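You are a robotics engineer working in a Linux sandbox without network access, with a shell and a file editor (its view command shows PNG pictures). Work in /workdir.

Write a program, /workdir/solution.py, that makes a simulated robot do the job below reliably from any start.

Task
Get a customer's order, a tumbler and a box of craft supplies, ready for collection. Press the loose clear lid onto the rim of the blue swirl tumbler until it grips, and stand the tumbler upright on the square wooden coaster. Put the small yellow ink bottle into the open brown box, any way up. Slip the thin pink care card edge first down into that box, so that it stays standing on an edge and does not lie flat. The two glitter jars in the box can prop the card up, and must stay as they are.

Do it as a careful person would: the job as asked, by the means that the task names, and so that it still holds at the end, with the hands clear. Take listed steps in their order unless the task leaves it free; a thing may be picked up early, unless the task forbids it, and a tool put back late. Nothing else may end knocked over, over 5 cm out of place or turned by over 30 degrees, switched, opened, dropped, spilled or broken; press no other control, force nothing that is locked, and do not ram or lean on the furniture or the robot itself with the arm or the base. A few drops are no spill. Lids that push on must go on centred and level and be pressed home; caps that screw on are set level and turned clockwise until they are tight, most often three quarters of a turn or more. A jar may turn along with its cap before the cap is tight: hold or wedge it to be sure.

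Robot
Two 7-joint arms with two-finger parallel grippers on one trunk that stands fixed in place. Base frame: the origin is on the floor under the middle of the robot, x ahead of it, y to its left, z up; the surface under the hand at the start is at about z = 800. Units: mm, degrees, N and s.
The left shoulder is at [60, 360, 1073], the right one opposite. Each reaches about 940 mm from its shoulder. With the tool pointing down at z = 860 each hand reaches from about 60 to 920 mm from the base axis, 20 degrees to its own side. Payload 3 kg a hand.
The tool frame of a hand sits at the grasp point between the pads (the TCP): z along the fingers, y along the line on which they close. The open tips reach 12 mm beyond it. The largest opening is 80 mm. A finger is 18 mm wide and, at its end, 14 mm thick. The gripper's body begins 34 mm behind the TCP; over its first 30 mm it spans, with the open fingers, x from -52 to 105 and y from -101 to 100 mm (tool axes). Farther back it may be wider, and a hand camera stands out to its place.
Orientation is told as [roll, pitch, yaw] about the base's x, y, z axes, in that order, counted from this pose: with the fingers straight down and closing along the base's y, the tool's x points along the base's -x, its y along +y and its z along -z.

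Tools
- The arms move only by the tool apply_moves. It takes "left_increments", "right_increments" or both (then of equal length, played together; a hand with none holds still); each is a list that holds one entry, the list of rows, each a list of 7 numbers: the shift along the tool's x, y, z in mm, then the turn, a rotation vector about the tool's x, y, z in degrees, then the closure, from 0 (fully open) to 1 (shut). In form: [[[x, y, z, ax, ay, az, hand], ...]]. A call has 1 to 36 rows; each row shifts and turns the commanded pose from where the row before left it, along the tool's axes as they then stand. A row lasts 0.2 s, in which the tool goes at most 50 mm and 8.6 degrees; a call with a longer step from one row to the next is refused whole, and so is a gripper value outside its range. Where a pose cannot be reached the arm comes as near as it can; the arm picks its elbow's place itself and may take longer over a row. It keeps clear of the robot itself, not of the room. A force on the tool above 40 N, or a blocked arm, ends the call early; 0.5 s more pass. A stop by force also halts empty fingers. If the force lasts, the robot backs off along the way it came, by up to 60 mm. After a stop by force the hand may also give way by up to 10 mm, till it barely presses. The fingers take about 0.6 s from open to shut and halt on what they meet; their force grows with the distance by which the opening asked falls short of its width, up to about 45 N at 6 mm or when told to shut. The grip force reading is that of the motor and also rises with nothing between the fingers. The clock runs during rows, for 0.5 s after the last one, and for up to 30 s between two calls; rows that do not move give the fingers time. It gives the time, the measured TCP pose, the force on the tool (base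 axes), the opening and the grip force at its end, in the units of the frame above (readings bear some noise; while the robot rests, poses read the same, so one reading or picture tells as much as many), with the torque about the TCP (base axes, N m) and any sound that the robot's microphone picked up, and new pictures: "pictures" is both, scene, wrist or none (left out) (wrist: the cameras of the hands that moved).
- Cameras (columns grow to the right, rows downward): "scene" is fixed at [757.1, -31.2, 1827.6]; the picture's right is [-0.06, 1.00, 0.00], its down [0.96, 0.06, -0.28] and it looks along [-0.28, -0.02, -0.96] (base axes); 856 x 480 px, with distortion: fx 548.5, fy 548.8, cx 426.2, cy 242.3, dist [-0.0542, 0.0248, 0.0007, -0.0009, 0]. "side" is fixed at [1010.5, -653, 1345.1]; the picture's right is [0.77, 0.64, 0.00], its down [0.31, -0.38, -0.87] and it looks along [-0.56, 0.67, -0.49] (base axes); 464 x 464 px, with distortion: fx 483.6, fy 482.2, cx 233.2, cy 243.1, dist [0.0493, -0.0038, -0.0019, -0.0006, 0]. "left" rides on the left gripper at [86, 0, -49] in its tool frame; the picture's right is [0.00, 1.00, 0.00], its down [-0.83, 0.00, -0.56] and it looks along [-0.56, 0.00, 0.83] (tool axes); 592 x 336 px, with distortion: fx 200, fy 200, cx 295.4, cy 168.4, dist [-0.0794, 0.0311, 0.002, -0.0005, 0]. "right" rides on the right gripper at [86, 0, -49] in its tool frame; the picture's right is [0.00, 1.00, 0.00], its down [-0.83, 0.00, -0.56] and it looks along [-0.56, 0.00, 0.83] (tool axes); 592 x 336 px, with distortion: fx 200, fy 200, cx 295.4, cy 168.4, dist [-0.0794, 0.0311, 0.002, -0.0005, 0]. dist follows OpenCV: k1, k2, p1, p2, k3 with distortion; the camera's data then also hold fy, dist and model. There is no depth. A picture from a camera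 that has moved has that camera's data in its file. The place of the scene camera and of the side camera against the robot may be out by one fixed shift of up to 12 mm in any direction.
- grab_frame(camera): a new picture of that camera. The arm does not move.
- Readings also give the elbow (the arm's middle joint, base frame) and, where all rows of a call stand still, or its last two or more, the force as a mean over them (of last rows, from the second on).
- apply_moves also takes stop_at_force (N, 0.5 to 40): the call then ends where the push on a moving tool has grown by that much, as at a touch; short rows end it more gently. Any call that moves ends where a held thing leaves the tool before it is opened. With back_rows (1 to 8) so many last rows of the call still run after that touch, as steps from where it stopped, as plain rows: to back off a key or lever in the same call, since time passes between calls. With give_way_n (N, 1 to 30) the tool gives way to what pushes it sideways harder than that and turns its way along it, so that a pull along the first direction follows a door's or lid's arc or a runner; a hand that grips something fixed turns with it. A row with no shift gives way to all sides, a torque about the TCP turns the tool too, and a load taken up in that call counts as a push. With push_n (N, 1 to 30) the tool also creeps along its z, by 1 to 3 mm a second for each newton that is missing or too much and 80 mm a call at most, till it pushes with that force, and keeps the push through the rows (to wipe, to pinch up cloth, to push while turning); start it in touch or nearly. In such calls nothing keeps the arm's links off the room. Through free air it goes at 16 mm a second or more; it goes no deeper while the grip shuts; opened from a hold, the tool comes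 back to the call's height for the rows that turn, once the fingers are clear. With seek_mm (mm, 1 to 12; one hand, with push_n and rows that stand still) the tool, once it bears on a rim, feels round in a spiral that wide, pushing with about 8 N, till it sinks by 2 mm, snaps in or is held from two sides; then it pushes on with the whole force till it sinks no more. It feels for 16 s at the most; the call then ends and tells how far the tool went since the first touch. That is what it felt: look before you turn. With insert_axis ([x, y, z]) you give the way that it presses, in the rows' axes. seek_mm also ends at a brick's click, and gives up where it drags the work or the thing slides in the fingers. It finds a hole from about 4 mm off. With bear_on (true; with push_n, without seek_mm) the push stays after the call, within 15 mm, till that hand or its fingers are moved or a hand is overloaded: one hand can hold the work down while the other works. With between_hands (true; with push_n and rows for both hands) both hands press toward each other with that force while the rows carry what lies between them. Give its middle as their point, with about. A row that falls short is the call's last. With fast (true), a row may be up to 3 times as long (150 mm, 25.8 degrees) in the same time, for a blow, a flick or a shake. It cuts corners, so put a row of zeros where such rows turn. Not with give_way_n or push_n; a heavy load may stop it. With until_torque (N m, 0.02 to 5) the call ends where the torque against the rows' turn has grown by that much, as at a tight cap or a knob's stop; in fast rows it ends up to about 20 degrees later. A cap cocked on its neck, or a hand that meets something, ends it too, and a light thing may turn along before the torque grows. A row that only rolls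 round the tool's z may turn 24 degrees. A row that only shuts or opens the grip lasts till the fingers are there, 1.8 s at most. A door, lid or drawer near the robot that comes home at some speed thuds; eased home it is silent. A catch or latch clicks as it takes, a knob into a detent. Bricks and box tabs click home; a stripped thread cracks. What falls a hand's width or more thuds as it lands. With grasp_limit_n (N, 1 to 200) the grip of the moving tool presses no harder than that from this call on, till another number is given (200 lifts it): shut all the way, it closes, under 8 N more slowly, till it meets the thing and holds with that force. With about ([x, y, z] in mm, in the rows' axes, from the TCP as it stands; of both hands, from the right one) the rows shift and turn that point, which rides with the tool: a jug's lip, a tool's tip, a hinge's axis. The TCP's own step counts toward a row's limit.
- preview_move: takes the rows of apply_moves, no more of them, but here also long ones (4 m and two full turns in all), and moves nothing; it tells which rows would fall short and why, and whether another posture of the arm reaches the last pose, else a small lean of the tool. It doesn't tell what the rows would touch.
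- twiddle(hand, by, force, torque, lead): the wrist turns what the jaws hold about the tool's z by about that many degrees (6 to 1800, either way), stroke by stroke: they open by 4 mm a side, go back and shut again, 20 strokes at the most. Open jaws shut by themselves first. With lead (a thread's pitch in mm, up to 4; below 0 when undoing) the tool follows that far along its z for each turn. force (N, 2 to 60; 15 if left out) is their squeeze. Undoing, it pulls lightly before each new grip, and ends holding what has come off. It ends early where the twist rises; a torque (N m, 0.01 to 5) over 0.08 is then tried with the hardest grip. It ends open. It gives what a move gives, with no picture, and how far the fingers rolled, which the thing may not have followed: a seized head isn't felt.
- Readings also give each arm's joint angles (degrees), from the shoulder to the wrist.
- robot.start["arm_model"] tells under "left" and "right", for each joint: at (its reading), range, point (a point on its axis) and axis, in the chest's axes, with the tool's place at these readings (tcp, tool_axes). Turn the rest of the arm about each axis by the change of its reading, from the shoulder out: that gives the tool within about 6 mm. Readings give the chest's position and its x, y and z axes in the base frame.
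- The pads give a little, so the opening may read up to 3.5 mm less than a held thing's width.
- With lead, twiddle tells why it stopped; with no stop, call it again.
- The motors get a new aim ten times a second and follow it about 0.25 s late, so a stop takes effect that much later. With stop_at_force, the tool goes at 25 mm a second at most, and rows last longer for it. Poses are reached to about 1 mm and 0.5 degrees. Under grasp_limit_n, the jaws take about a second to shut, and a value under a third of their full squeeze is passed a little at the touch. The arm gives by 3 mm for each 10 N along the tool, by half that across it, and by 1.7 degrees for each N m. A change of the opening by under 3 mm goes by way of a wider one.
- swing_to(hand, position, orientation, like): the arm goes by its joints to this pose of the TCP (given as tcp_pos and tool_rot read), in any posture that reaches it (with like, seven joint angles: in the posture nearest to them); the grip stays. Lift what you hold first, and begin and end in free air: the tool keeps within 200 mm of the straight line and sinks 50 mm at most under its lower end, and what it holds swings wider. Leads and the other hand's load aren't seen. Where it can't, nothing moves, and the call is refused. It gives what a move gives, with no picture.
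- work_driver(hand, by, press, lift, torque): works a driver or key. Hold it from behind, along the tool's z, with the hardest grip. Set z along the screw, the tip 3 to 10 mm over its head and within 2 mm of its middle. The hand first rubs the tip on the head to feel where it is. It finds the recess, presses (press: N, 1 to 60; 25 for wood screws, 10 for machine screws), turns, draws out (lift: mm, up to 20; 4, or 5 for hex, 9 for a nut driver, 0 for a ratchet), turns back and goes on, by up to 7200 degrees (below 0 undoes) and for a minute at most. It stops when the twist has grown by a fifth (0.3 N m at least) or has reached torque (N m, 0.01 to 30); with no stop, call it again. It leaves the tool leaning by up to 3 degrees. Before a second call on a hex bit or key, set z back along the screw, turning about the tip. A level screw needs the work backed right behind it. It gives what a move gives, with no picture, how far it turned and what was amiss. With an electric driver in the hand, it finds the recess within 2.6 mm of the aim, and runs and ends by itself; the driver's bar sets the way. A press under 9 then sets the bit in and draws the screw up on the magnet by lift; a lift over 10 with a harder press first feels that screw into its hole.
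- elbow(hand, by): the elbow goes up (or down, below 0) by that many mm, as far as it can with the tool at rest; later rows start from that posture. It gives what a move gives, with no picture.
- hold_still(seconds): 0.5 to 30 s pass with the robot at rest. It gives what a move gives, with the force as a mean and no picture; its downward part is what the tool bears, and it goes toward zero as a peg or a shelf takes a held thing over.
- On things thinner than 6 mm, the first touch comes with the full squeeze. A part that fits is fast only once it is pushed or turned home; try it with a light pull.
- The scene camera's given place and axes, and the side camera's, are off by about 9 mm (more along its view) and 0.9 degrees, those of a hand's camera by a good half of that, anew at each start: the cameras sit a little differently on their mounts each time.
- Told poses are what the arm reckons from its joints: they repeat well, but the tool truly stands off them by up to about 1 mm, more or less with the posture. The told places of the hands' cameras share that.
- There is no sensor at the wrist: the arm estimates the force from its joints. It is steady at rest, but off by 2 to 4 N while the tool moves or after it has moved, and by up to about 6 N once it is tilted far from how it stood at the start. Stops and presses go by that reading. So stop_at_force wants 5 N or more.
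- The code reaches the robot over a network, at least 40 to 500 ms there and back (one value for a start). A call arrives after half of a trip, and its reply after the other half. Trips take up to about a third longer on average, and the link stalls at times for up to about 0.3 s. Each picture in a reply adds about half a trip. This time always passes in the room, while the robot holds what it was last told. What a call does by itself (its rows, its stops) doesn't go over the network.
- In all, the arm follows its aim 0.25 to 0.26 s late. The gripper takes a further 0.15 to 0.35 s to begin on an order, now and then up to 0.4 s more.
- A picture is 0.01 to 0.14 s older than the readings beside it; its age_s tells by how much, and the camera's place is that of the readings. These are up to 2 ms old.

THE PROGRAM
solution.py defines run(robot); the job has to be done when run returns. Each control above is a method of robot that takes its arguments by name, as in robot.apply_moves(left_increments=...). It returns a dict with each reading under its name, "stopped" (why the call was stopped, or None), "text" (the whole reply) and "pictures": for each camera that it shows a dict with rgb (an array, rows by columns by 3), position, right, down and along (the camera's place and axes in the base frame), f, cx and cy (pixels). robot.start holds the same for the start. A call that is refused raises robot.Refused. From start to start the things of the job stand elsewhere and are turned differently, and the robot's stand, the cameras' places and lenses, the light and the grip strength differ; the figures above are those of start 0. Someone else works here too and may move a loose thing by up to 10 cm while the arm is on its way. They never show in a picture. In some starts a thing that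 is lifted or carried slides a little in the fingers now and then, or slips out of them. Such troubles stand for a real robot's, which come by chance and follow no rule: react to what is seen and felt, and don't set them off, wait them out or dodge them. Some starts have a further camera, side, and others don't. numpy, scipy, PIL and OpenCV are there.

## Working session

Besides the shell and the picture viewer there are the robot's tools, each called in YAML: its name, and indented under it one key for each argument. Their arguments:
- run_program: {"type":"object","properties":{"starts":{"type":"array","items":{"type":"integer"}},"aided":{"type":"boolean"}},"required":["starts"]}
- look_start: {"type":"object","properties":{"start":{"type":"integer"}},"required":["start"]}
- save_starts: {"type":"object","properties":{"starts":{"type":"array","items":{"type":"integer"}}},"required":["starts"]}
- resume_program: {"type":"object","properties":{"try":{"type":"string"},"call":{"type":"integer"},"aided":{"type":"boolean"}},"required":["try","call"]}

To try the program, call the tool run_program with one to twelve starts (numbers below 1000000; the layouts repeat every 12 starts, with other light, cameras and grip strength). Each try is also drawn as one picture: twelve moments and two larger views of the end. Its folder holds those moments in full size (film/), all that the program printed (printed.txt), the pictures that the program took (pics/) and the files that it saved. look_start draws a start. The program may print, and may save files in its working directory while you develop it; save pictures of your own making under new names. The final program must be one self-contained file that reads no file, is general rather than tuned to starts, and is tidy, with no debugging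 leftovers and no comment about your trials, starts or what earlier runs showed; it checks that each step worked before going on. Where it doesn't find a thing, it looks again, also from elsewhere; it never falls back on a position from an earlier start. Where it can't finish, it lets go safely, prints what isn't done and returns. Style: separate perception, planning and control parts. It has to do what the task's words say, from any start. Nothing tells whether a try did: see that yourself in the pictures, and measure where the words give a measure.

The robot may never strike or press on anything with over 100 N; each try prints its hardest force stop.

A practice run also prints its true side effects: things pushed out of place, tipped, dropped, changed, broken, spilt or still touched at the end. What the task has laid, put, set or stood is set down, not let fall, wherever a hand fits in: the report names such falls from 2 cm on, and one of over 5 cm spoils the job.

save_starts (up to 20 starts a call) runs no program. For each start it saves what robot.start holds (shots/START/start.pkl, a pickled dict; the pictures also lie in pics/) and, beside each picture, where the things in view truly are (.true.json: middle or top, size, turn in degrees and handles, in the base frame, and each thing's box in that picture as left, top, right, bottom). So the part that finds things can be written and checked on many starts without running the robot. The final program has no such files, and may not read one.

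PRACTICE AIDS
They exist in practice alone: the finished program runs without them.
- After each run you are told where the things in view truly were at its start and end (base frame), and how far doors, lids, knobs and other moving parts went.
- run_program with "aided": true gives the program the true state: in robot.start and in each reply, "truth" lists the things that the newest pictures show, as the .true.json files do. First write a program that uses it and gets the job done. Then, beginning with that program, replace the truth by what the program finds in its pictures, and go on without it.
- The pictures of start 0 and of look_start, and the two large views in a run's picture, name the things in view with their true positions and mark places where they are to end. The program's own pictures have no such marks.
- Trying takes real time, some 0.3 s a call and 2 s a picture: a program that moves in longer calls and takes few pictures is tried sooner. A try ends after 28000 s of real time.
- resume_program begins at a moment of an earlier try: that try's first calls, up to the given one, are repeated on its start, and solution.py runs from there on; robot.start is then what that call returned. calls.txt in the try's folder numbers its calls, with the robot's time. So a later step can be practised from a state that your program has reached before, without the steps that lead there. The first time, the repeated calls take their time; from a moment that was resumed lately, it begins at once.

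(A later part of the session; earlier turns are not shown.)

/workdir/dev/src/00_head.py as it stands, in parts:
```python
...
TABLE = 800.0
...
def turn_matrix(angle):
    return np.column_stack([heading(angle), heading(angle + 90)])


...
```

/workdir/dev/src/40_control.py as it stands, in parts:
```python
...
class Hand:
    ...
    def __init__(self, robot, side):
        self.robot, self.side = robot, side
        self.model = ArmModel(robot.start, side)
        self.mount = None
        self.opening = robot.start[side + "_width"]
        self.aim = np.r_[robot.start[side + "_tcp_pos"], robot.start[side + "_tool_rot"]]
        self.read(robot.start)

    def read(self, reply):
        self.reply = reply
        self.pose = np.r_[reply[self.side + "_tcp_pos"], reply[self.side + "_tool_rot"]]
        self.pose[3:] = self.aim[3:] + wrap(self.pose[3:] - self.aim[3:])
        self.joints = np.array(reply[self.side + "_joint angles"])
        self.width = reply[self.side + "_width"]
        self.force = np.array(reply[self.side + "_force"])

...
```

run_program:
  starts: [24,25,26,27,28,29,30,31]
  aided: true

```text
start 24: the program ran to its end; ended at 168 s after 119 calls; force stops 0; side effects: none; picture: runs/013_start24/film.png
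truly, at the start (base frame, mm): blue swirl tumbler middle [591.0, -220.0, 908.0], turned 148.0 degrees; wooden coaster middle [719.0, -238.0, 806.0], turned -3.0 degrees; yellow ink bottle middle [670.0, 240.0, 843.0], turned 0.0 degrees; packing box middle [750.0, 0.0, 844.0], turned -90.0 degrees; care card middle [620.0, -3.0, 801.0], turned -179.0 degrees; gift carton top [750.0, 0.0, 804.0], turned -90.0 degrees; ink bottle cap middle [670.0, 240.0, 873.0], turned 0.0 degrees; lid middle [750.0, 45.0, 887.0], turned -90.0 degrees; glitter jar middle [750.0, 45.0, 847.0], turned -90.0 degrees; lid middle [750.0, -45.0, 887.0], turned -90.0 degrees; turner switch middle [950.0, 304.0, 941.0], turned to -12.0 degrees (shut -12.0, open 12.0); glitter jar middle [750.0, -45.0, 847.0], turned -90.0 degrees; drive socket middle [950.0, 253.0, 896.0], turned to 0.0 degrees (shut 0.0, open 360.0); ink bottle cap middle [811.0, -351.0, 873.0], turned -71.0 degrees; ink bottle cap middle [815.0, -296.0, 873.0], turned -86.0 degrees
truly, at the end (base frame, mm): blue swirl tumbler middle [591.0, -220.0, 908.0], turned 148.0 degrees; wooden coaster middle [719.0, -238.0, 806.0], turned -3.0 degrees; yellow ink bottle middle [670.0, 240.0, 843.0], turned 0.0 degrees; packing box middle [750.0, 0.0, 844.0], turned -90.0 degrees; care card middle [620.0, -3.0, 801.0], turned -179.0 degrees; gift carton top [750.0, 0.0, 804.0], turned -90.0 degrees
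truly, parts that move: turner switch turns from -12 (shut) to 12 (open) degrees: -12 at the start, -12 to -12 on the way, -12 at the end; drive socket turns from 0 (shut) to 360 (open) degrees: 0 at the start, 0 to 0 on the way, 0 at the end
skip left [ 750.    0. 1085.    0.    0.    0.] -inf
skip left [ 750.    0. 1050.    0.    0.  -90.] -inf
skip left [750.   0. 960.   0.   0. -90.] -inf
skip left [750.   0. 960.   0.   0.   0.] -inf

start 25: the program crashed; ended at 0 s after 1 calls; force stops 0; side effects: none; picture: runs/013_start25/film.png
truly, at the start (base frame, mm): blue swirl tumbler middle [525.0, 62.0, 908.0], turned 29.0 degrees; wooden coaster middle [940.0, -269.0, 806.0], turned -126.0 degrees; yellow ink bottle middle [570.0, 290.0, 843.0], turned 0.0 degrees; packing box middle [650.0, 50.0, 844.0], turned -90.0 degrees; care card middle [470.0, 257.0, 801.0], turned 134.0 degrees; gift carton top [650.0, 50.0, 804.0], turned -90.0 degrees; ink bottle cap middle [570.0, 290.0, 873.0], turned 0.0 degrees; ink bottle cap middle [715.0, -246.0, 873.0], turned -86.0 degrees; ink bottle cap middle [711.0, -301.0, 873.0], turned -71.0 degrees; ink bottle cap middle [710.0, -358.0, 873.0], turned -70.0 degrees; ink bottle cap middle [797.0, -273.0, 873.0], turned -89.0 degrees; turner switch middle [850.0, 354.0, 941.0], turned to -12.0 degrees (shut -12.0, open 12.0); white ink bottle middle [715.0, -246.0, 843.0], turned -86.0 degrees; lid middle [650.0, 95.0, 887.0], turned -90.0 degrees; ink bottle cap middle [713.0, -419.0, 873.0], turned -90.0 degrees; lid middle [650.0, 5.0, 887.0], turned -90.0 degrees
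truly, at the end (base frame, mm): blue swirl tumbler middle [525.0, 62.0, 908.0], turned 29.0 degrees; wooden coaster middle [940.0, -269.0, 806.0], turned -126.0 degrees; yellow ink bottle middle [570.0, 290.0, 843.0], turned 0.0 degrees; packing box middle [650.0, 50.0, 844.0], turned -90.0 degrees; care card middle [470.0, 257.0, 801.0], turned 134.0 degrees; gift carton top [650.0, 50.0, 804.0], turned -90.0 degrees; ink bottle cap middle [570.0, 290.0, 873.0], turned 0.0 degrees; ink bottle cap middle [715.0, -246.0, 873.0], turned -86.0 degrees; ink bottle cap middle [711.0, -301.0, 873.0], turned -71.0 degrees; ink bottle cap middle [710.0, -358.0, 873.0], turned -70.0 degrees; ink bottle cap middle [797.0, -273.0, 873.0], turned -89.0 degrees; turner switch middle [850.0, 354.0, 941.0], turned to -12.0 degrees (shut -12.0, open 12.0); white ink bottle middle [715.0, -246.0, 843.0], turned -86.0 degrees; lid middle [650.0, 95.0, 887.0], turned -90.0 degrees; ink bottle cap middle [713.0, -419.0, 873.0], turned -90.0 degrees; lid middle [650.0, 5.0, 887.0], turned -90.0 degrees
truly, parts that move: turner switch turns from -12 (shut) to 12 (open) degrees: -12 at the start, -12 to -12 on the way, -12 at the end
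Traceback (most recent call last):
  File "solution.py", line 272, in run
    go(L,make_pose((420,430),1200,0)); go(R,make_pose((420,-480),1200,0))
    ~~^^^^^^^^^^^^^^^^^^^^^^^^^^^^^^^
  File "solution.py", line 268, in go
    ok=h.follow(route[1:]); h.play([h.aim]);
  File "solution.py", line 240, in follow
    return all(self.play(poses[i:i + 36], **options) for i in range(0, len(poses), 36))
  File "solution.py", line 240, in <genexpr>
    return all(self.play(poses[i:i + 36], **options) for i in range(0, len(poses), 36))
               ~~~~~~~~~^^^^^^^^^^^^^^^^^^^^^^^^^^^^
  File "solution.py", line 226, in play
    reply = self.robot.apply_moves(**{self.side + "_increments": [rows]}, **options)
Refused: -0.0012499999999999734 is not a number from 0 to 1

start 26: the program crashed; ended at 0 s after 1 calls; force stops 0; side effects: none; picture: runs/013_start26/film.png
truly, at the start (base frame, mm): blue swirl tumbler middle [493.0, -403.0, 908.0], turned 43.0 degrees; wooden coaster middle [544.0, -240.0, 806.0], turned -9.0 degrees; yellow ink bottle middle [620.0, 240.0, 843.0], turned 0.0 degrees; packing box middle [700.0, 0.0, 844.0], turned -90.0 degrees; care card middle [490.0, 187.0, 801.0], turned -97.0 degrees; gift carton top [700.0, 0.0, 804.0], turned -90.0 degrees; lid middle [700.0, 45.0, 887.0], turned -90.0 degrees; ink bottle cap middle [761.0, -351.0, 873.0], turned -71.0 degrees; ink bottle cap middle [760.0, -408.0, 873.0], turned -70.0 degrees; ink bottle cap middle [620.0, 240.0, 873.0], turned 0.0 degrees; ink bottle cap middle [765.0, -296.0, 873.0], turned -86.0 degrees; ink bottle cap middle [763.0, -469.0, 873.0], turned -90.0 degrees; lid middle [700.0, -45.0, 887.0], turned -90.0 degrees; ink bottle cap middle [762.0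, -526.0, 873.0], turned -106.0 degrees; teal ink bottle middle [761.0, -351.0, 843.0], turned -71.0 degrees; blue ink bottle middle [760.0, -408.0, 843.0], turned -70.0 degrees
truly, at the end (base frame, mm): blue swirl tumbler middle [493.0, -403.0, 908.0], turned 43.0 degrees; wooden coaster middle [544.0, -240.0, 806.0], turned -9.0 degrees; yellow ink bottle middle [620.0, 240.0, 843.0], turned 0.0 degrees; packing box middle [700.0, 0.0, 844.0], turned -90.0 degrees; care card middle [490.0, 187.0, 801.0], turned -97.0 degrees; gift carton top [700.0, 0.0, 804.0], turned -90.0 degrees; lid middle [700.0, 45.0, 887.0], turned -90.0 degrees; ink bottle cap middle [761.0, -351.0, 873.0], turned -71.0 degrees; ink bottle cap middle [760.0, -408.0, 873.0], turned -70.0 degrees; ink bottle cap middle [620.0, 240.0, 873.0], turned 0.0 degrees; ink bottle cap middle [765.0, -296.0, 873.0], turned -86.0 degrees; ink bottle cap middle [763.0, -469.0, 873.0], turned -90.0 degrees; lid middle [700.0, -45.0, 887.0], turned -90.0 degrees; ink bottle cap middle [762.0, -526.0, 873.0], turned -106.0 degrees; teal ink bottle middle [761.0, -351.0, 843.0], turned -71.0 degrees; blue ink bottle middle [760.0, -408.0, 843.0], turned -70.0 degrees
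Traceback (most recent call last):
  File "solution.py", line 272, in run
    go(L,make_pose((420,430),1200,0)); go(R,make_pose((420,-480),1200,0))
    ~~^^^^^^^^^^^^^^^^^^^^^^^^^^^^^^^
  File "solution.py", line 268, in go
    ok=h.follow(route[1:]); h.play([h.aim]);
  File "solution.py", line 240, in follow
    return all(self.play(poses[i:i + 36], **options) for i in range(0, len(poses), 36))
  File "solution.py", line 240, in <genexpr>
    return all(self.play(poses[i:i + 36], **options) for i in range(0, len(poses), 36))
               ~~~~~~~~~^^^^^^^^^^^^^^^^^^^^^^^^^^^^
  File "solution.py", line 226, in play
    reply = self.robot.apply_moves(**{self.side + "_increments": [rows]}, **options)
Refused: -0.0012499999999999734 is not a number from 0 to 1

start 27: the program ran to its end; ended at 190 s after 128 calls; force stops 0; side effects: none; picture: runs/013_start27/film.png
truly, at the start (base frame, mm): blue swirl tumbler middle [546.0, -286.0, 908.0], turned 21.0 degrees; wooden coaster middle [634.0, -449.0, 806.0], turned -140.0 degrees; yellow ink bottle middle [620.0, 190.0, 843.0], turned 0.0 degrees; packing box middle [700.0, -50.0, 844.0], turned -90.0 degrees; care card middle [505.0, 120.0, 801.0], turned 18.0 degrees; gift carton top [700.0, -50.0, 804.0], turned -90.0 degrees; lid middle [700.0, -5.0, 887.0], turned -90.0 degrees; ink bottle cap middle [620.0, 190.0, 873.0], turned 0.0 degrees; lid middle [700.0, -95.0, 887.0], turned -90.0 degrees; glitter jar middle [700.0, -5.0, 847.0], turned -90.0 degrees; glitter jar middle [700.0, -95.0, 847.0], turned -90.0 degrees; turner switch middle [900.0, 254.0, 941.0], turned to -12.0 degrees (shut -12.0, open 12.0); turner arm middle [900.0, 45.0, 896.0], turned 90.0 degrees; tumbler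 lid middle [540.0, -150.0, 807.0], turned -90.0 degrees; drive socket middle [900.0, 203.0, 896.0], turned to 0.0 degrees (shut 0.0, open 360.0); ink bottle cap middle [765.0, -346.0, 873.0], turned -86.0 degrees
truly, at the end (base frame, mm): blue swirl tumbler middle [546.0, -286.0, 908.0], turned 21.0 degrees; wooden coaster middle [634.0, -449.0, 806.0], turned -140.0 degrees; yellow ink bottle middle [620.0, 190.0, 843.0], turned 0.0 degrees; packing box middle [700.0, -50.0, 844.0], turned -90.0 degrees; care card middle [505.0, 120.0, 801.0], turned 18.0 degrees; gift carton top [700.0, -50.0, 804.0], turned -90.0 degrees
truly, parts that move: turner switch turns from -12 (shut) to 12 (open) degrees: -12 at the start, -12 to -12 on the way, -12 at the end; drive socket turns from 0 (shut) to 360 (open) degrees: 0 at the start, 0 to 0 on the way, 0 at the end

start 28: the program ran to its end; ended at 216 s after 131 calls; force stops 0; side effects: none; picture: runs/013_start28/film.png
truly, at the start (base frame, mm): blue swirl tumbler middle [539.0, -324.0, 908.0], turned -177.0 degrees; wooden coaster middle [654.0, -236.0, 806.0], turned -85.0 degrees; yellow ink bottle middle [620.0, 290.0, 843.0], turned 0.0 degrees; packing box middle [700.0, 50.0, 844.0], turned -90.0 degrees; care card middle [560.0, 140.0, 801.0], turned -66.0 degrees; gift carton top [700.0, 50.0, 804.0], turned -90.0 degrees; lid middle [700.0, 95.0, 887.0], turned -90.0 degrees; ink bottle cap middle [620.0, 290.0, 873.0], turned 0.0 degrees; lid middle [700.0, 5.0, 887.0], turned -90.0 degrees; glitter jar middle [700.0, 95.0, 847.0], turned -90.0 degrees; glitter jar middle [700.0, 5.0, 847.0], turned -90.0 degrees
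truly, at the end (base frame, mm): blue swirl tumbler middle [539.0, -324.0, 908.0], turned -177.0 degrees; wooden coaster middle [654.0, -236.0, 806.0], turned -85.0 degrees; yellow ink bottle middle [620.0, 290.0, 843.0], turned 0.0 degrees; packing box middle [700.0, 50.0, 844.0], turned -90.0 degrees; care card middle [560.0, 140.0, 801.0], turned -66.0 degrees; ink bottle cap middle [620.0, 290.0, 873.0], turned 0.0 degrees
truly, parts that move: drive socket turns from 0 (shut) to 360 (open) degrees: 0 at the start, 0 to 0 on the way, 0 at the end; turner switch turns from -12 (shut) to 12 (open) degrees: -12 at the start, -12 to -12 on the way, -12 at the end

start 29: the program ran to its end; ended at 172 s after 122 calls; force stops 0; side effects: none; picture: runs/013_start29/film.png
truly, at the start (base frame, mm): blue swirl tumbler middle [620.0, -150.0, 908.0], turned -90.0 degrees; wooden coaster middle [589.0, -285.0, 806.0], turned -29.0 degrees; yellow ink bottle middle [620.0, 290.0, 843.0], turned 0.0 degrees; packing box middle [700.0, 50.0, 844.0], turned -90.0 degrees; care card middle [519.0, 203.0, 801.0], turned 141.0 degrees; gift carton top [700.0, 50.0, 804.0], turned -90.0 degrees; ink bottle cap middle [620.0, 290.0, 873.0], turned 0.0 degrees; lid middle [700.0, 95.0, 887.0], turned -90.0 degrees; glitter jar middle [700.0, 95.0, 847.0], turned -90.0 degrees; lid middle [700.0, 5.0, 887.0], turned -90.0 degrees; ink bottle cap middle [765.0, -246.0, 873.0], turned -86.0 degrees; ink bottle cap middle [761.0, -301.0, 873.0], turned -71.0 degrees; ink bottle cap middle [760.0, -358.0, 873.0], turned -70.0 degrees; glitter jar middle [700.0, 5.0, 847.0], turned -90.0 degrees; ink bottle cap middle [763.0, -419.0, 873.0], turned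 -90.0 degrees; white ink bottle middle [765.0, -246.0, 843.0], turned -86.0 degrees
truly, at the end (base frame, mm): blue swirl tumbler middle [620.0, -150.0, 908.0], turned -90.0 degrees; wooden coaster middle [589.0, -285.0, 806.0], turned -29.0 degrees; yellow ink bottle middle [620.0, 290.0, 843.0], turned 0.0 degrees; packing box middle [700.0, 50.0, 844.0], turned -90.0 degrees; care card middle [519.0, 203.0, 801.0], turned 141.0 degrees; gift carton top [700.0, 50.0, 804.0], turned -90.0 degrees; ink bottle cap middle [620.0, 290.0, 873.0], turned 0.0 degrees
truly, parts that move: turner switch turns from -12 (shut) to 12 (open) degrees: -12 at the start, -12 to -12 on the way, -12 at the end; drive socket turns from 0 (shut) to 360 (open) degrees: 0 at the start, 0 to 0 on the way, 0 at the end
skip right [540. -50. 950.   0.   0. 180.] 11.166378315169183
skip right [540. -50. 890.   0.   0. 180.] 11.166378315169183
skip right [540. -50. 855.   0.   0. 180.] 2.0

start 30: the program ran to its end; ended at 198 s after 128 calls; force stops 0; side effects: none; picture: runs/013_start30/film.png
truly, at the start (base frame, mm): blue swirl tumbler middle [499.0, -282.0, 908.0], turned -44.0 degrees; wooden coaster middle [650.0, -321.0, 806.0], turned -19.0 degrees; yellow ink bottle middle [620.0, 240.0, 843.0], turned 0.0 degrees; packing box middle [700.0, 0.0, 844.0], turned -90.0 degrees; care card middle [508.0, 241.0, 801.0], turned 144.0 degrees; gift carton top [700.0, 0.0, 804.0], turned -90.0 degrees; ink bottle cap middle [765.0, -296.0, 873.0], turned -86.0 degrees; ink bottle cap middle [761.0, -351.0, 873.0], turned -71.0 degrees; ink bottle cap middle [620.0, 240.0, 873.0], turned 0.0 degrees; ink bottle cap middle [761.0, -408.0,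 873.0], turned -70.0 degrees; lid middle [700.0, 45.0, 887.0], turned -90.0 degrees; lid middle [700.0, -45.0, 887.0], turned -90.0 degrees; tumbler lid middle [540.0, -100.0, 807.0], turned -90.0 degrees; white ink bottle middle [765.0, -296.0, 843.0], turned -86.0 degrees; teal ink bottle middle [761.0, -351.0, 843.0], turned -71.0 degrees; ink bottle cap middle [763.0, -469.0, 873.0], turned -89.0 degrees
truly, at the end (base frame, mm): blue swirl tumbler middle [499.0, -282.0, 908.0], turned -44.0 degrees; wooden coaster middle [650.0, -321.0, 806.0], turned -19.0 degrees; yellow ink bottle middle [620.0, 240.0, 843.0], turned 0.0 degrees; packing box middle [700.0, 0.0, 844.0], turned -90.0 degrees; care card middle [508.0, 241.0, 801.0], turned 144.0 degrees; gift carton top [700.0, 0.0, 804.0], turned -90.0 degrees; ink bottle cap middle [620.0, 240.0, 873.0], turned 0.0 degrees
truly, parts that move: turner switch turns from -12 (shut) to 12 (open) degrees: -12 at the start, -12 to -12 on the way, -12 at the end; drive socket turns from 0 (shut) to 360 (open) degrees: 0 at the start, 0 to 0 on the way, 0 at the end

start 31: the program ran to its end; ended at 186 s after 119 calls; force stops 0; side effects: none; picture: runs/013_start31/film.png
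truly, at the start (base frame, mm): blue swirl tumbler middle [592.0, -340.0, 908.0], turned -3.0 degrees; wooden coaster middle [714.0, -461.0, 806.0], turned -164.0 degrees; yellow ink bottle middle [670.0, 190.0, 843.0], turned 0.0 degrees; packing box middle [750.0, -50.0, 844.0], turned -90.0 degrees; care card middle [552.0, 242.0, 801.0], turned -30.0 degrees; gift carton top [750.0, -50.0, 804.0], turned -90.0 degrees; ink bottle cap middle [670.0, 190.0, 873.0], turned 0.0 degrees; lid middle [750.0, -5.0, 887.0], turned -90.0 degrees; lid middle [750.0, -95.0, 887.0], turned -90.0 degrees; glitter jar middle [750.0, -5.0, 847.0], turned -90.0 degrees; ink bottle cap middle [811.0, -401.0, 873.0], turned -71.0 degrees; ink bottle cap middle [815.0, -346.0, 873.0], turned -86.0 degrees; ink bottle cap middle [811.0, -458.0, 873.0], turned -70.0 degrees
truly, at the end (base frame, mm): blue swirl tumbler middle [592.0, -340.0, 908.0], turned -3.0 degrees; wooden coaster middle [714.0, -461.0, 806.0], turned -164.0 degrees; yellow ink bottle middle [670.0, 190.0, 843.0], turned 0.0 degrees; packing box middle [750.0, -50.0, 844.0], turned -90.0 degrees; care card middle [552.0, 242.0, 801.0], turned -30.0 degrees; gift carton top [750.0, -50.0, 804.0], turned -90.0 degrees
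truly, parts that move: turner switch turns from -12 (shut) to 12 (open) degrees: -12 at the start, -12 to -12 on the way, -12 at the end; drive socket turns from 0 (shut) to 360 (open) degrees: 0 at the start, 0 to 0 on the way, 0 at the end
skip left [ 750.  -50. 1085.    0.    0.    0.] -inf
skip left [ 750.  -50. 1050.    0.    0.  -90.] -inf
skip left [750. -50. 960.   0.   0. -90.] -inf
skip left [750. -50. 960.   0.   0.   0.] -inf
```

```bash
cd /workdir; sed -i 's/self.opening = robot.start\[side + "_width"\]/self.opening = min(80.0, max(0.0, robot.start[side + "_width"]))/' dev/src/40_control.py
cat > dev/data.py <<'E'
import pickle,glob,cv2,numpy as np
def logs():
    for f in sorted(glob.glob('/workdir/runs/01[234]_start*/log.pkl')):
        L=pickle.load(open(f,'rb'))
        for e in L: e['pic']['rgb']=cv2.imdecode(e['png'],1)
        yield int(f.split('start')[1].split('/')[0]),L
def montage(ims,cols,path='/workdir/dev/m.png',W=None):
    if W: ims=[cv2.resize(i,(W,int(i.shape[0]*W/i.shape[1])),interpolation=cv2.INTER_AREA if W<i.shape[1] else cv2.INTER_CUBIC) for i in ims]
    H=max(i.shape[0] for i in ims); W=max(i.shape[1] for i in ims)
    ims=[cv2.copyMakeBorder(i if i.ndim==3 else cv2.cvtColor(i,cv2.COLOR_GRAY2RGB),0,H-i.shape[0],0,W-i.shape[1],0) for i in ims]
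    while len(ims)%cols: ims.append(np.zeros_like(ims[0]))
    cv2.imwrite(path,np.vstack([np.hstack(ims[i:i+cols]) for i in range(0,len(ims),cols)])[...,::-1])
E
cd dev; python - <<'E'
from data import *
ims=[]
for s,L in logs():
    rim=[e for e in L if e['tag']=='rim']; lid=[e for e in L if e['tag']=='tumbler lid']
    row=[rim[0]['pic']['rgb'][40:220,196:396],rim[2]['pic']['rgb'][100:280,196:396]]+[e['pic']['rgb'][a:a+180,196:396] for e,a in zip(lid[:3],(10,40,70))]
    while len(row)<5: row.append(row[0]*0)
    ims+=row
montage(ims,10,W=190)
E
```

```text
(no output)
```

View /workdir/dev/m.png

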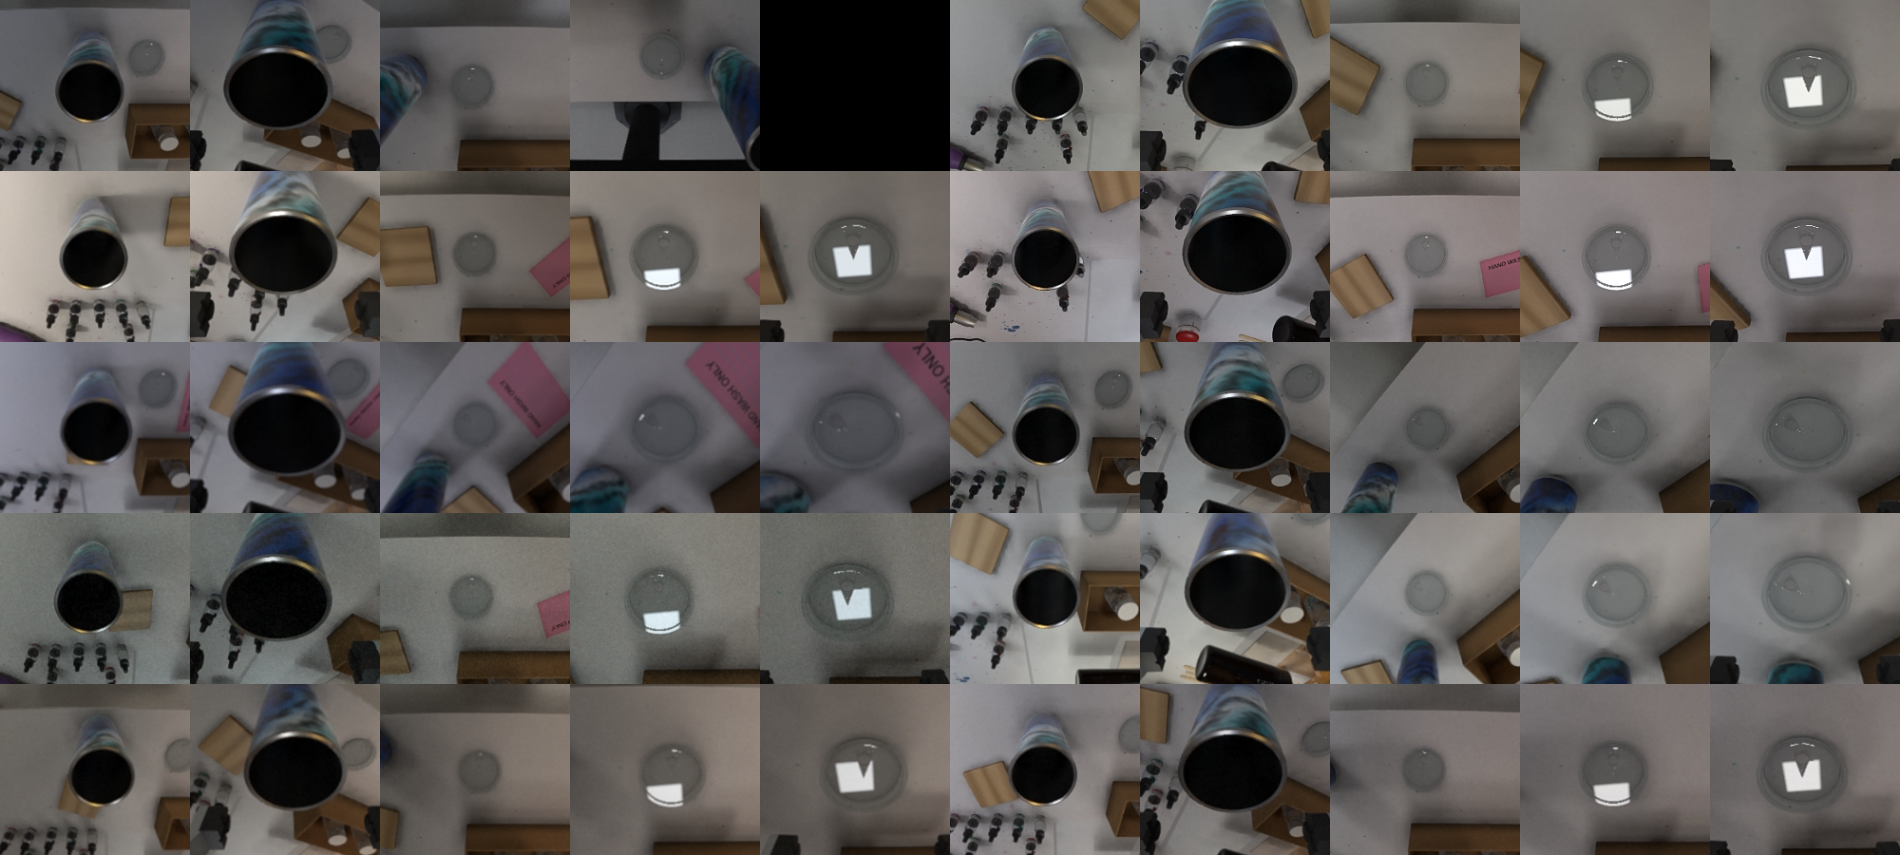

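```bash
cd /workdir/dev; cat > src/20_view.py <<'E'

# ----------------------------------------------------------------------------------------------
# Perception
# ----------------------------------------------------------------------------------------------

class Camera:
    """A camera's lens and place. The mount corrects the place that the robot tells: a shift
    (mm) along and a turn (degrees) about the camera's own axes."""

    def __init__(self, picture, mount=None):
        self.picture = picture
        self.position = np.array(picture["position"], float)
        self.axes = np.array([picture["right"], picture["down"], picture["along"]], float).T
        if mount is not None:
            self.position = self.position + self.axes @ mount[:3]
            self.axes = self.axes @ Rotation.from_rotvec(mount[3:], degrees=True).as_matrix()
        self.focal = np.array([picture["f"], picture.get("fy", picture["f"])], float)
        self.middle = np.array([picture["cx"], picture["cy"]], float)
        self.lens = np.array(picture.get("dist", np.zeros(5)), float)

    def distort(self, x, y):
        k1, k2, p1, p2, k3 = self.lens
        r2 = x * x + y * y
        gain = 1 + r2 * (k1 + r2 * (k2 + r2 * k3))
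        return np.stack([x * gain + 2 * p1 * x * y + p2 * (r2 + 2 * x * x),
                         y * gain + 2 * p2 * x * y + p1 * (r2 + 2 * y * y)], -1)

    def project(self, points):
        """Pixels of points; those behind the camera fall far outside the picture."""
        local = (points - self.position) @ self.axes
        depth = np.maximum(local[..., 2], 1e-3)
        x, y = (np.clip(local[..., i] / depth, -3, 3) for i in (0, 1))
        return self.distort(x, y) * self.focal + self.middle

    def onto_plane(self, pixels, z):
        """The xy at which the pixels' rays meet the height z."""
        wanted = (pixels - self.middle) / self.focal
        ideal = wanted
        for _ in range(8):
            ideal = ideal + wanted - self.distort(ideal[..., 0], ideal[..., 1])
        rays = ideal @ self.axes[:, :2].T + self.axes[:, 2]
        return self.position[:2] + rays[..., :2] * ((z - self.position[2]) / rays[..., 2])[..., None]


def lift(xy, z):
    xy = np.asarray(xy, float)
    return np.concatenate([xy, np.broadcast_to(z, xy.shape[:-1])[..., None]], -1)


def sample(image, pixels):
    """The image at the pixels; nan outside it."""
    return map_coordinates(image, [pixels[..., 1], pixels[..., 0]], order=1, cval=np.nan)

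E
cat > t_lid.py <<'E'
from data import *
for f in ('00_head','20_view'): exec(open(f'src/{f}.py').read())
ims=[]
for s,L in list(logs())[1:9:2]+list(logs())[4:5]:
    lid=[e for e in L if e['tag']=='tumbler lid']
    for e in (lid*2)[:8]:
        c=Camera(e['pic']); xy=np.array(e['known']['tumbler lid']['centre'][:2])
        g=np.arange(-57,57,.5); G=np.stack(np.meshgrid(g,g,indexing='ij'),-1)@turn_matrix(e['pose'][5]).T+xy
        uv=c.project(lift(G,813)).astype(np.float32)
        im=cv2.remap(cv2.GaussianBlur(e['pic']['rgb'].astype(np.float32),(0,0),.6),uv,None,cv2.INTER_CUBIC)
        m=np.median(im.reshape(-1,3),0)
        ims.append(np.clip(128+(im/m-1)*500,0,255).astype(np.uint8))
montage(ims,8)
E
python t_lid.py
```

```text
(no output)
```

View /workdir/dev/m.png

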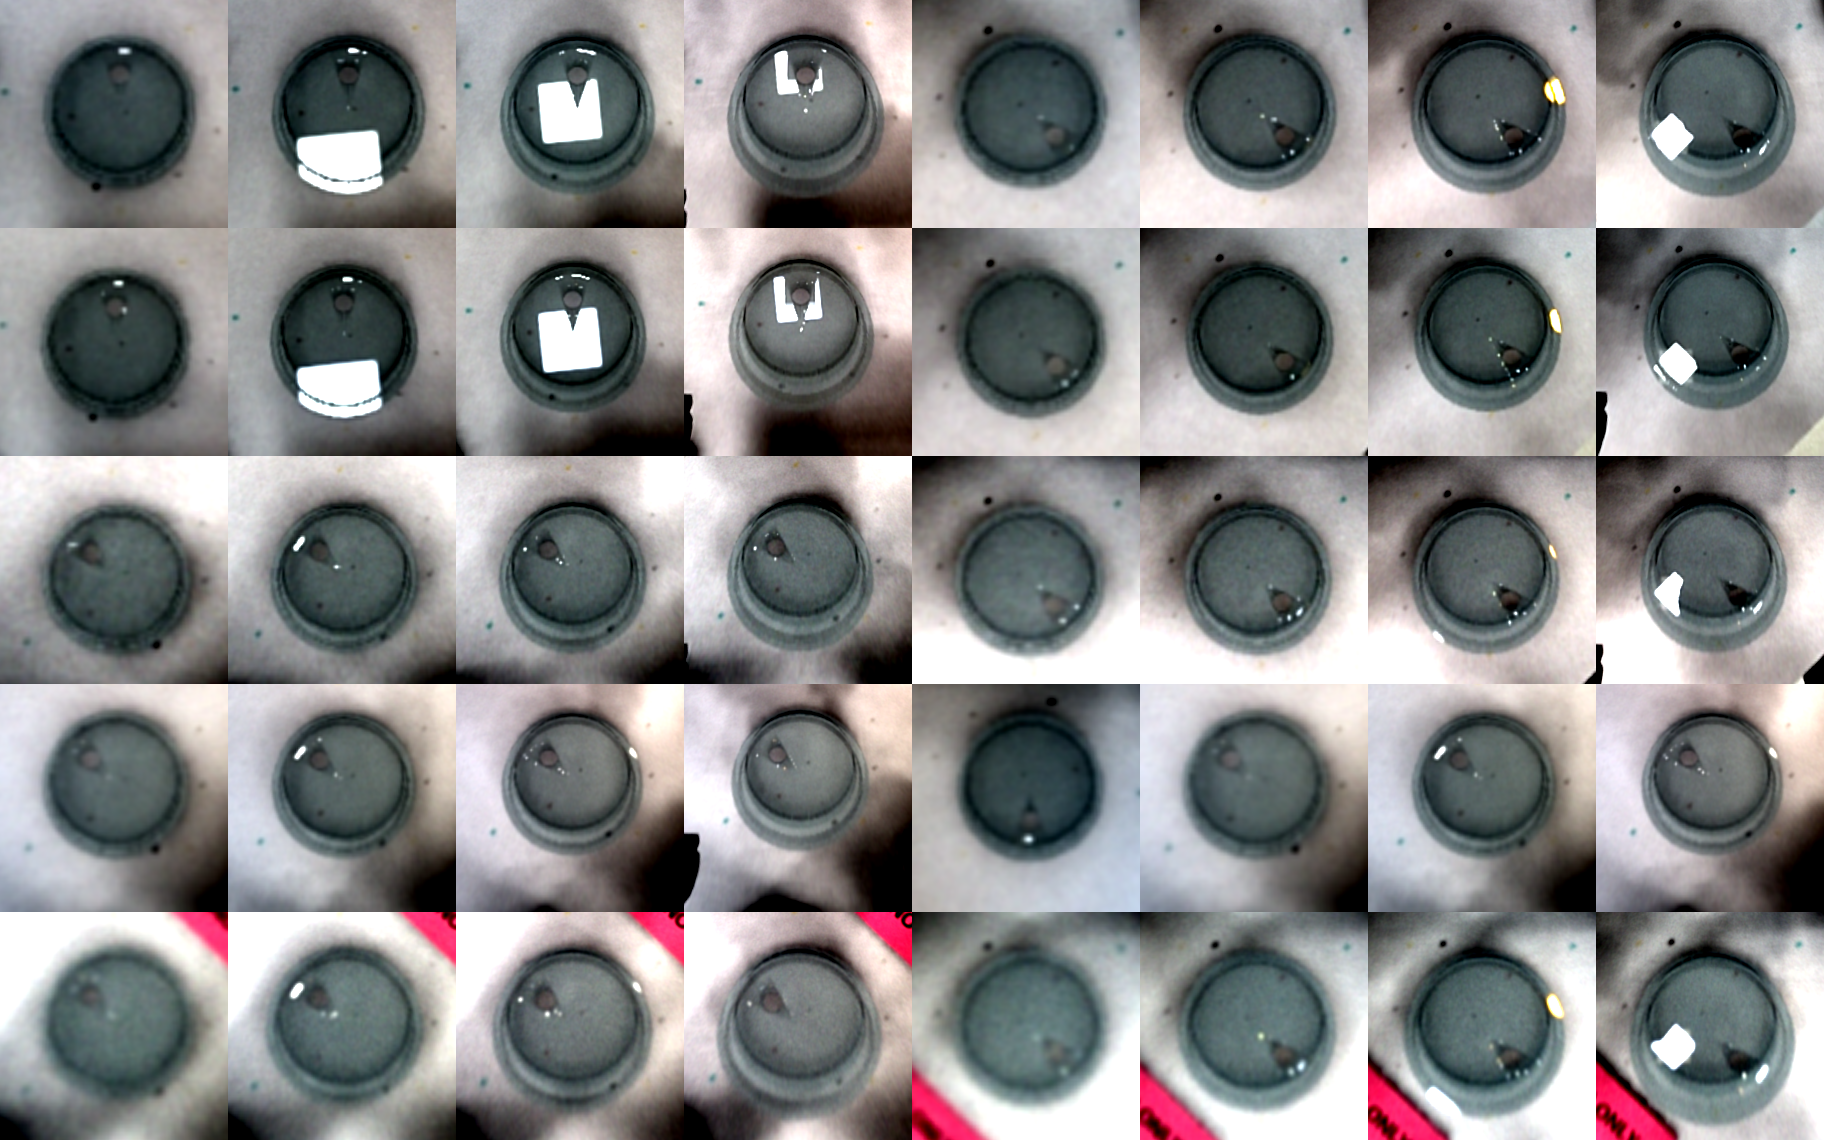

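```bash
cd /workdir/dev; cat >> src/20_view.py <<'E'

def grid(x, y):
    return np.stack(np.meshgrid(x, y, indexing="ij"), -1)


class View:
    """A picture as three maps, all logarithms of ratios to the table's colour: light, red
    (against green) and blue (against green). Where the robot hides the scene, clear is 0."""

    def __init__(self, picture, mount=None):
        self.camera = Camera(picture, mount)
        colour = np.log(cv2.GaussianBlur(picture["rgb"].astype(np.float32), (0, 0), 0.7) + 6)
        maps = (colour.mean(axis=2), colour[..., 0] - colour[..., 1],
                colour[..., 2] - colour[..., 1])
        spots = self.camera.project(lift(grid(np.arange(450, 1000, 8), np.arange(-600, 600, 8)),
                                         TABLE))
        found = np.array([sample(m, spots).ravel() for m in maps])
        found = found[:, np.isfinite(found[0])]
        if found.shape[1] < 200:
            found = np.array([m[::4, ::4].ravel() for m in maps])
        grey = found[:, np.hypot(found[1], found[2]) <= max(0.3, np.percentile(np.hypot(found[1], found[2]), 20))]
        table = np.median(grey[:, grey[0] >= np.percentile(grey[0], 40)], axis=1)
        self.light, self.red, self.blue = (m - t for m, t in zip(maps, table))
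        self.clear = np.ones(colour.shape[:2], np.uint8)
        self.cues = {}

    def hide(self, points):
        """Marks what lies behind the convex body with these points as unseen."""
        hull = cv2.convexHull(self.camera.project(points).round().astype(np.int32))
        cv2.fillConvexPoly(self.clear, hull, 0)

E
cat >> data.py <<'E'
import json
NAMES={'blue swirl tumbler':'tumbler','tumbler lid':'lid','wooden coaster':'coaster','yellow ink bottle':'bottle','packing box':'box','care card':'card'}
def layouts():
    out={}
    for s in range(20):
        d=out.setdefault(s%12,{})
        for f in glob.glob(f'/workdir/shots/{s}/pics/*.true.json'):
            for t in json.load(open(f))['things']:
                if t['name'] in NAMES: d[NAMES[t['name']]]=(*t['centre'][:2],t['yaw'])
    for d in out.values(): d['lid']=(d['box'][0]-160,d['box'][1]-100,0)
    return out
def starts():
    for s in range(20): yield s,pickle.load(open(f'/workdir/shots/{s}/start.pkl','rb'))
E
cat > t_col.py <<'E'
from data import *
for f in ('00_head','20_view'): exec(open(f'src/{f}.py').read())
np.set_printoptions(precision=2,suppress=True,linewidth=200)
LAY=layouts(); S={}
def add(n,v,xy,z,r,yaw=0):
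    g=np.linspace(-1,1,7); P=lift(grid(g*r[0],g*r[1])@turn_matrix(yaw).T+xy,z); uv=v.camera.project(P)
    a=np.array([sample(m,uv).ravel() for m in (v.light,v.red,v.blue)])
    if np.isfinite(a).all(): S.setdefault(n,[]).append(np.median(a,1))
for s,L in logs():
    T=LAY[s%12]
    for e in L:
        v=View(e['pic']); t=e['tag']
        if t=='rim': 
            add('rim',v,T['tumbler'][:2],1017,(15,15))
            d=v.camera.position[:2]-T['tumbler'][:2]; d/=np.linalg.norm(d)
            for z in (840,890,940,980): add(f'body{z}',v,T['tumbler'][:2]+d*35,z,(1,1))
        if t=='wooden coaster': add('coaster',v,T['coaster'][:2],812,(30,30),T['coaster'][2])
        if t=='care card': add('card',v,T['card'][:2],802,(40,25),T['card'][2])
        if t=='tumbler lid': add('lid',v,T['lid'][:2],812,(22,22))
        if t=='yellow ink bottle': add('ink',v,T['bottle'][:2],820,(4,4)); add('cap',v,T['bottle'][:2],870,(3,3))
        if t=='packing box':
            add('jar',v,np.add(T['box'][:2],(0,45)),893,(5,5)); add('boxin',v,np.add(T['box'][:2],(0,95)),888,(20,10)); add('boxwall',v,np.add(T['box'][:2],(-50,0)),850,(0,60))
        if t=='edge': add('floor',v,(T['box'][0]-290,150),800,(10,60)); add('table',v,(T['box'][0]-230,30),800,(10,30))
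for n,a in S.items():
    a=np.array(a); print(n.ljust(8),len(a),*[k+str(np.percentile(a[:,i],[0,5,50,95,100])) for i,k in enumerate('LRB')])
print(np.percentile([e['pic']['rgb'].mean() for s,L in logs() for e in L],[0,50,100]))
E
python t_col.py
```

```text
rim      60 L[-2.76 -2.65 -2.39 -2.1  -2.  ] R[-0.19 -0.13 -0.06 -0.01  0.01] B[-0.04  0.    0.05  0.13  0.16]
body840  60 L[-0.73 -0.71 -0.41 -0.13  0.02] R[-0.27 -0.23 -0.08 -0.02  0.01] B[0.01 0.02 0.09 0.19 0.2 ]
body890  60 L[-0.77 -0.72 -0.46  0.    0.11] R[-0.34 -0.25 -0.08 -0.02 -0.01] B[-0.06  0.02  0.11  0.23  0.26]
body940  60 L[-1.07 -0.8  -0.49 -0.15  0.13] R[-0.35 -0.28 -0.1  -0.04 -0.  ] B[-0.02  0.01  0.12  0.31  0.41]
body980  60 L[-1.38 -0.97 -0.64 -0.16 -0.02] R[-0.43 -0.35 -0.13  0.01  0.13] B[-0.07  0.    0.12  0.36  0.39]
coaster  40 L[-0.5  -0.45 -0.34 -0.27 -0.22] R[0.13 0.14 0.16 0.17 0.19] B[-0.34 -0.32 -0.27 -0.21 -0.19]
lid      71 L[-0.41 -0.4  -0.3  -0.17 -0.06] R[-0.08 -0.07 -0.05 -0.02 -0.01] B[-0.02 -0.01  0.01  0.02  0.03]
card     60 L[-0.58 -0.51 -0.38 -0.29 -0.21] R[0.31 0.33 0.39 0.43 0.46] B[0.12 0.13 0.15 0.17 0.17]
ink      70 L[-1.25 -1.11 -0.69 -0.61 -0.59] R[0.03 0.1  0.13 0.17 0.19] B[-0.93 -0.83 -0.72 -0.48 -0.07]
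cap      70 L[-1.94 -1.87 -1.61 -1.3  -1.23] R[-0.12 -0.03  0.02  0.07  0.12] B[-0.08 -0.05  0.    0.04  0.12]
jar      32 L[-0.26 -0.16 -0.05  0.16  0.21] R[-0.02 -0.01  0.02  0.05  0.05] B[-0.07 -0.07 -0.03 -0.01  0.  ]
boxin    24 L[-1.58 -1.54 -1.32 -1.06 -1.05] R[0.27 0.29 0.31 0.35 0.38] B[-0.54 -0.52 -0.46 -0.42 -0.41]
boxwall  32 L[-1.41 -1.3  -1.03 -0.86 -0.83] R[0.16 0.18 0.25 0.28 0.29] B[-0.51 -0.47 -0.38 -0.25 -0.17]
floor    30 L[-1.23 -1.18 -0.47 -0.1  -0.02] R[-0.06 -0.06 -0.04 -0.01 -0.  ] B[-0.02 -0.02 -0.    0.04  0.05]
table    30 L[-0.21 -0.17 -0.04  0.08  0.14] R[-0.03 -0.03 -0.01  0.03  0.04] B[-0.02 -0.01  0.    0.02  0.02]
[ 57.01  91.26 133.63]
```

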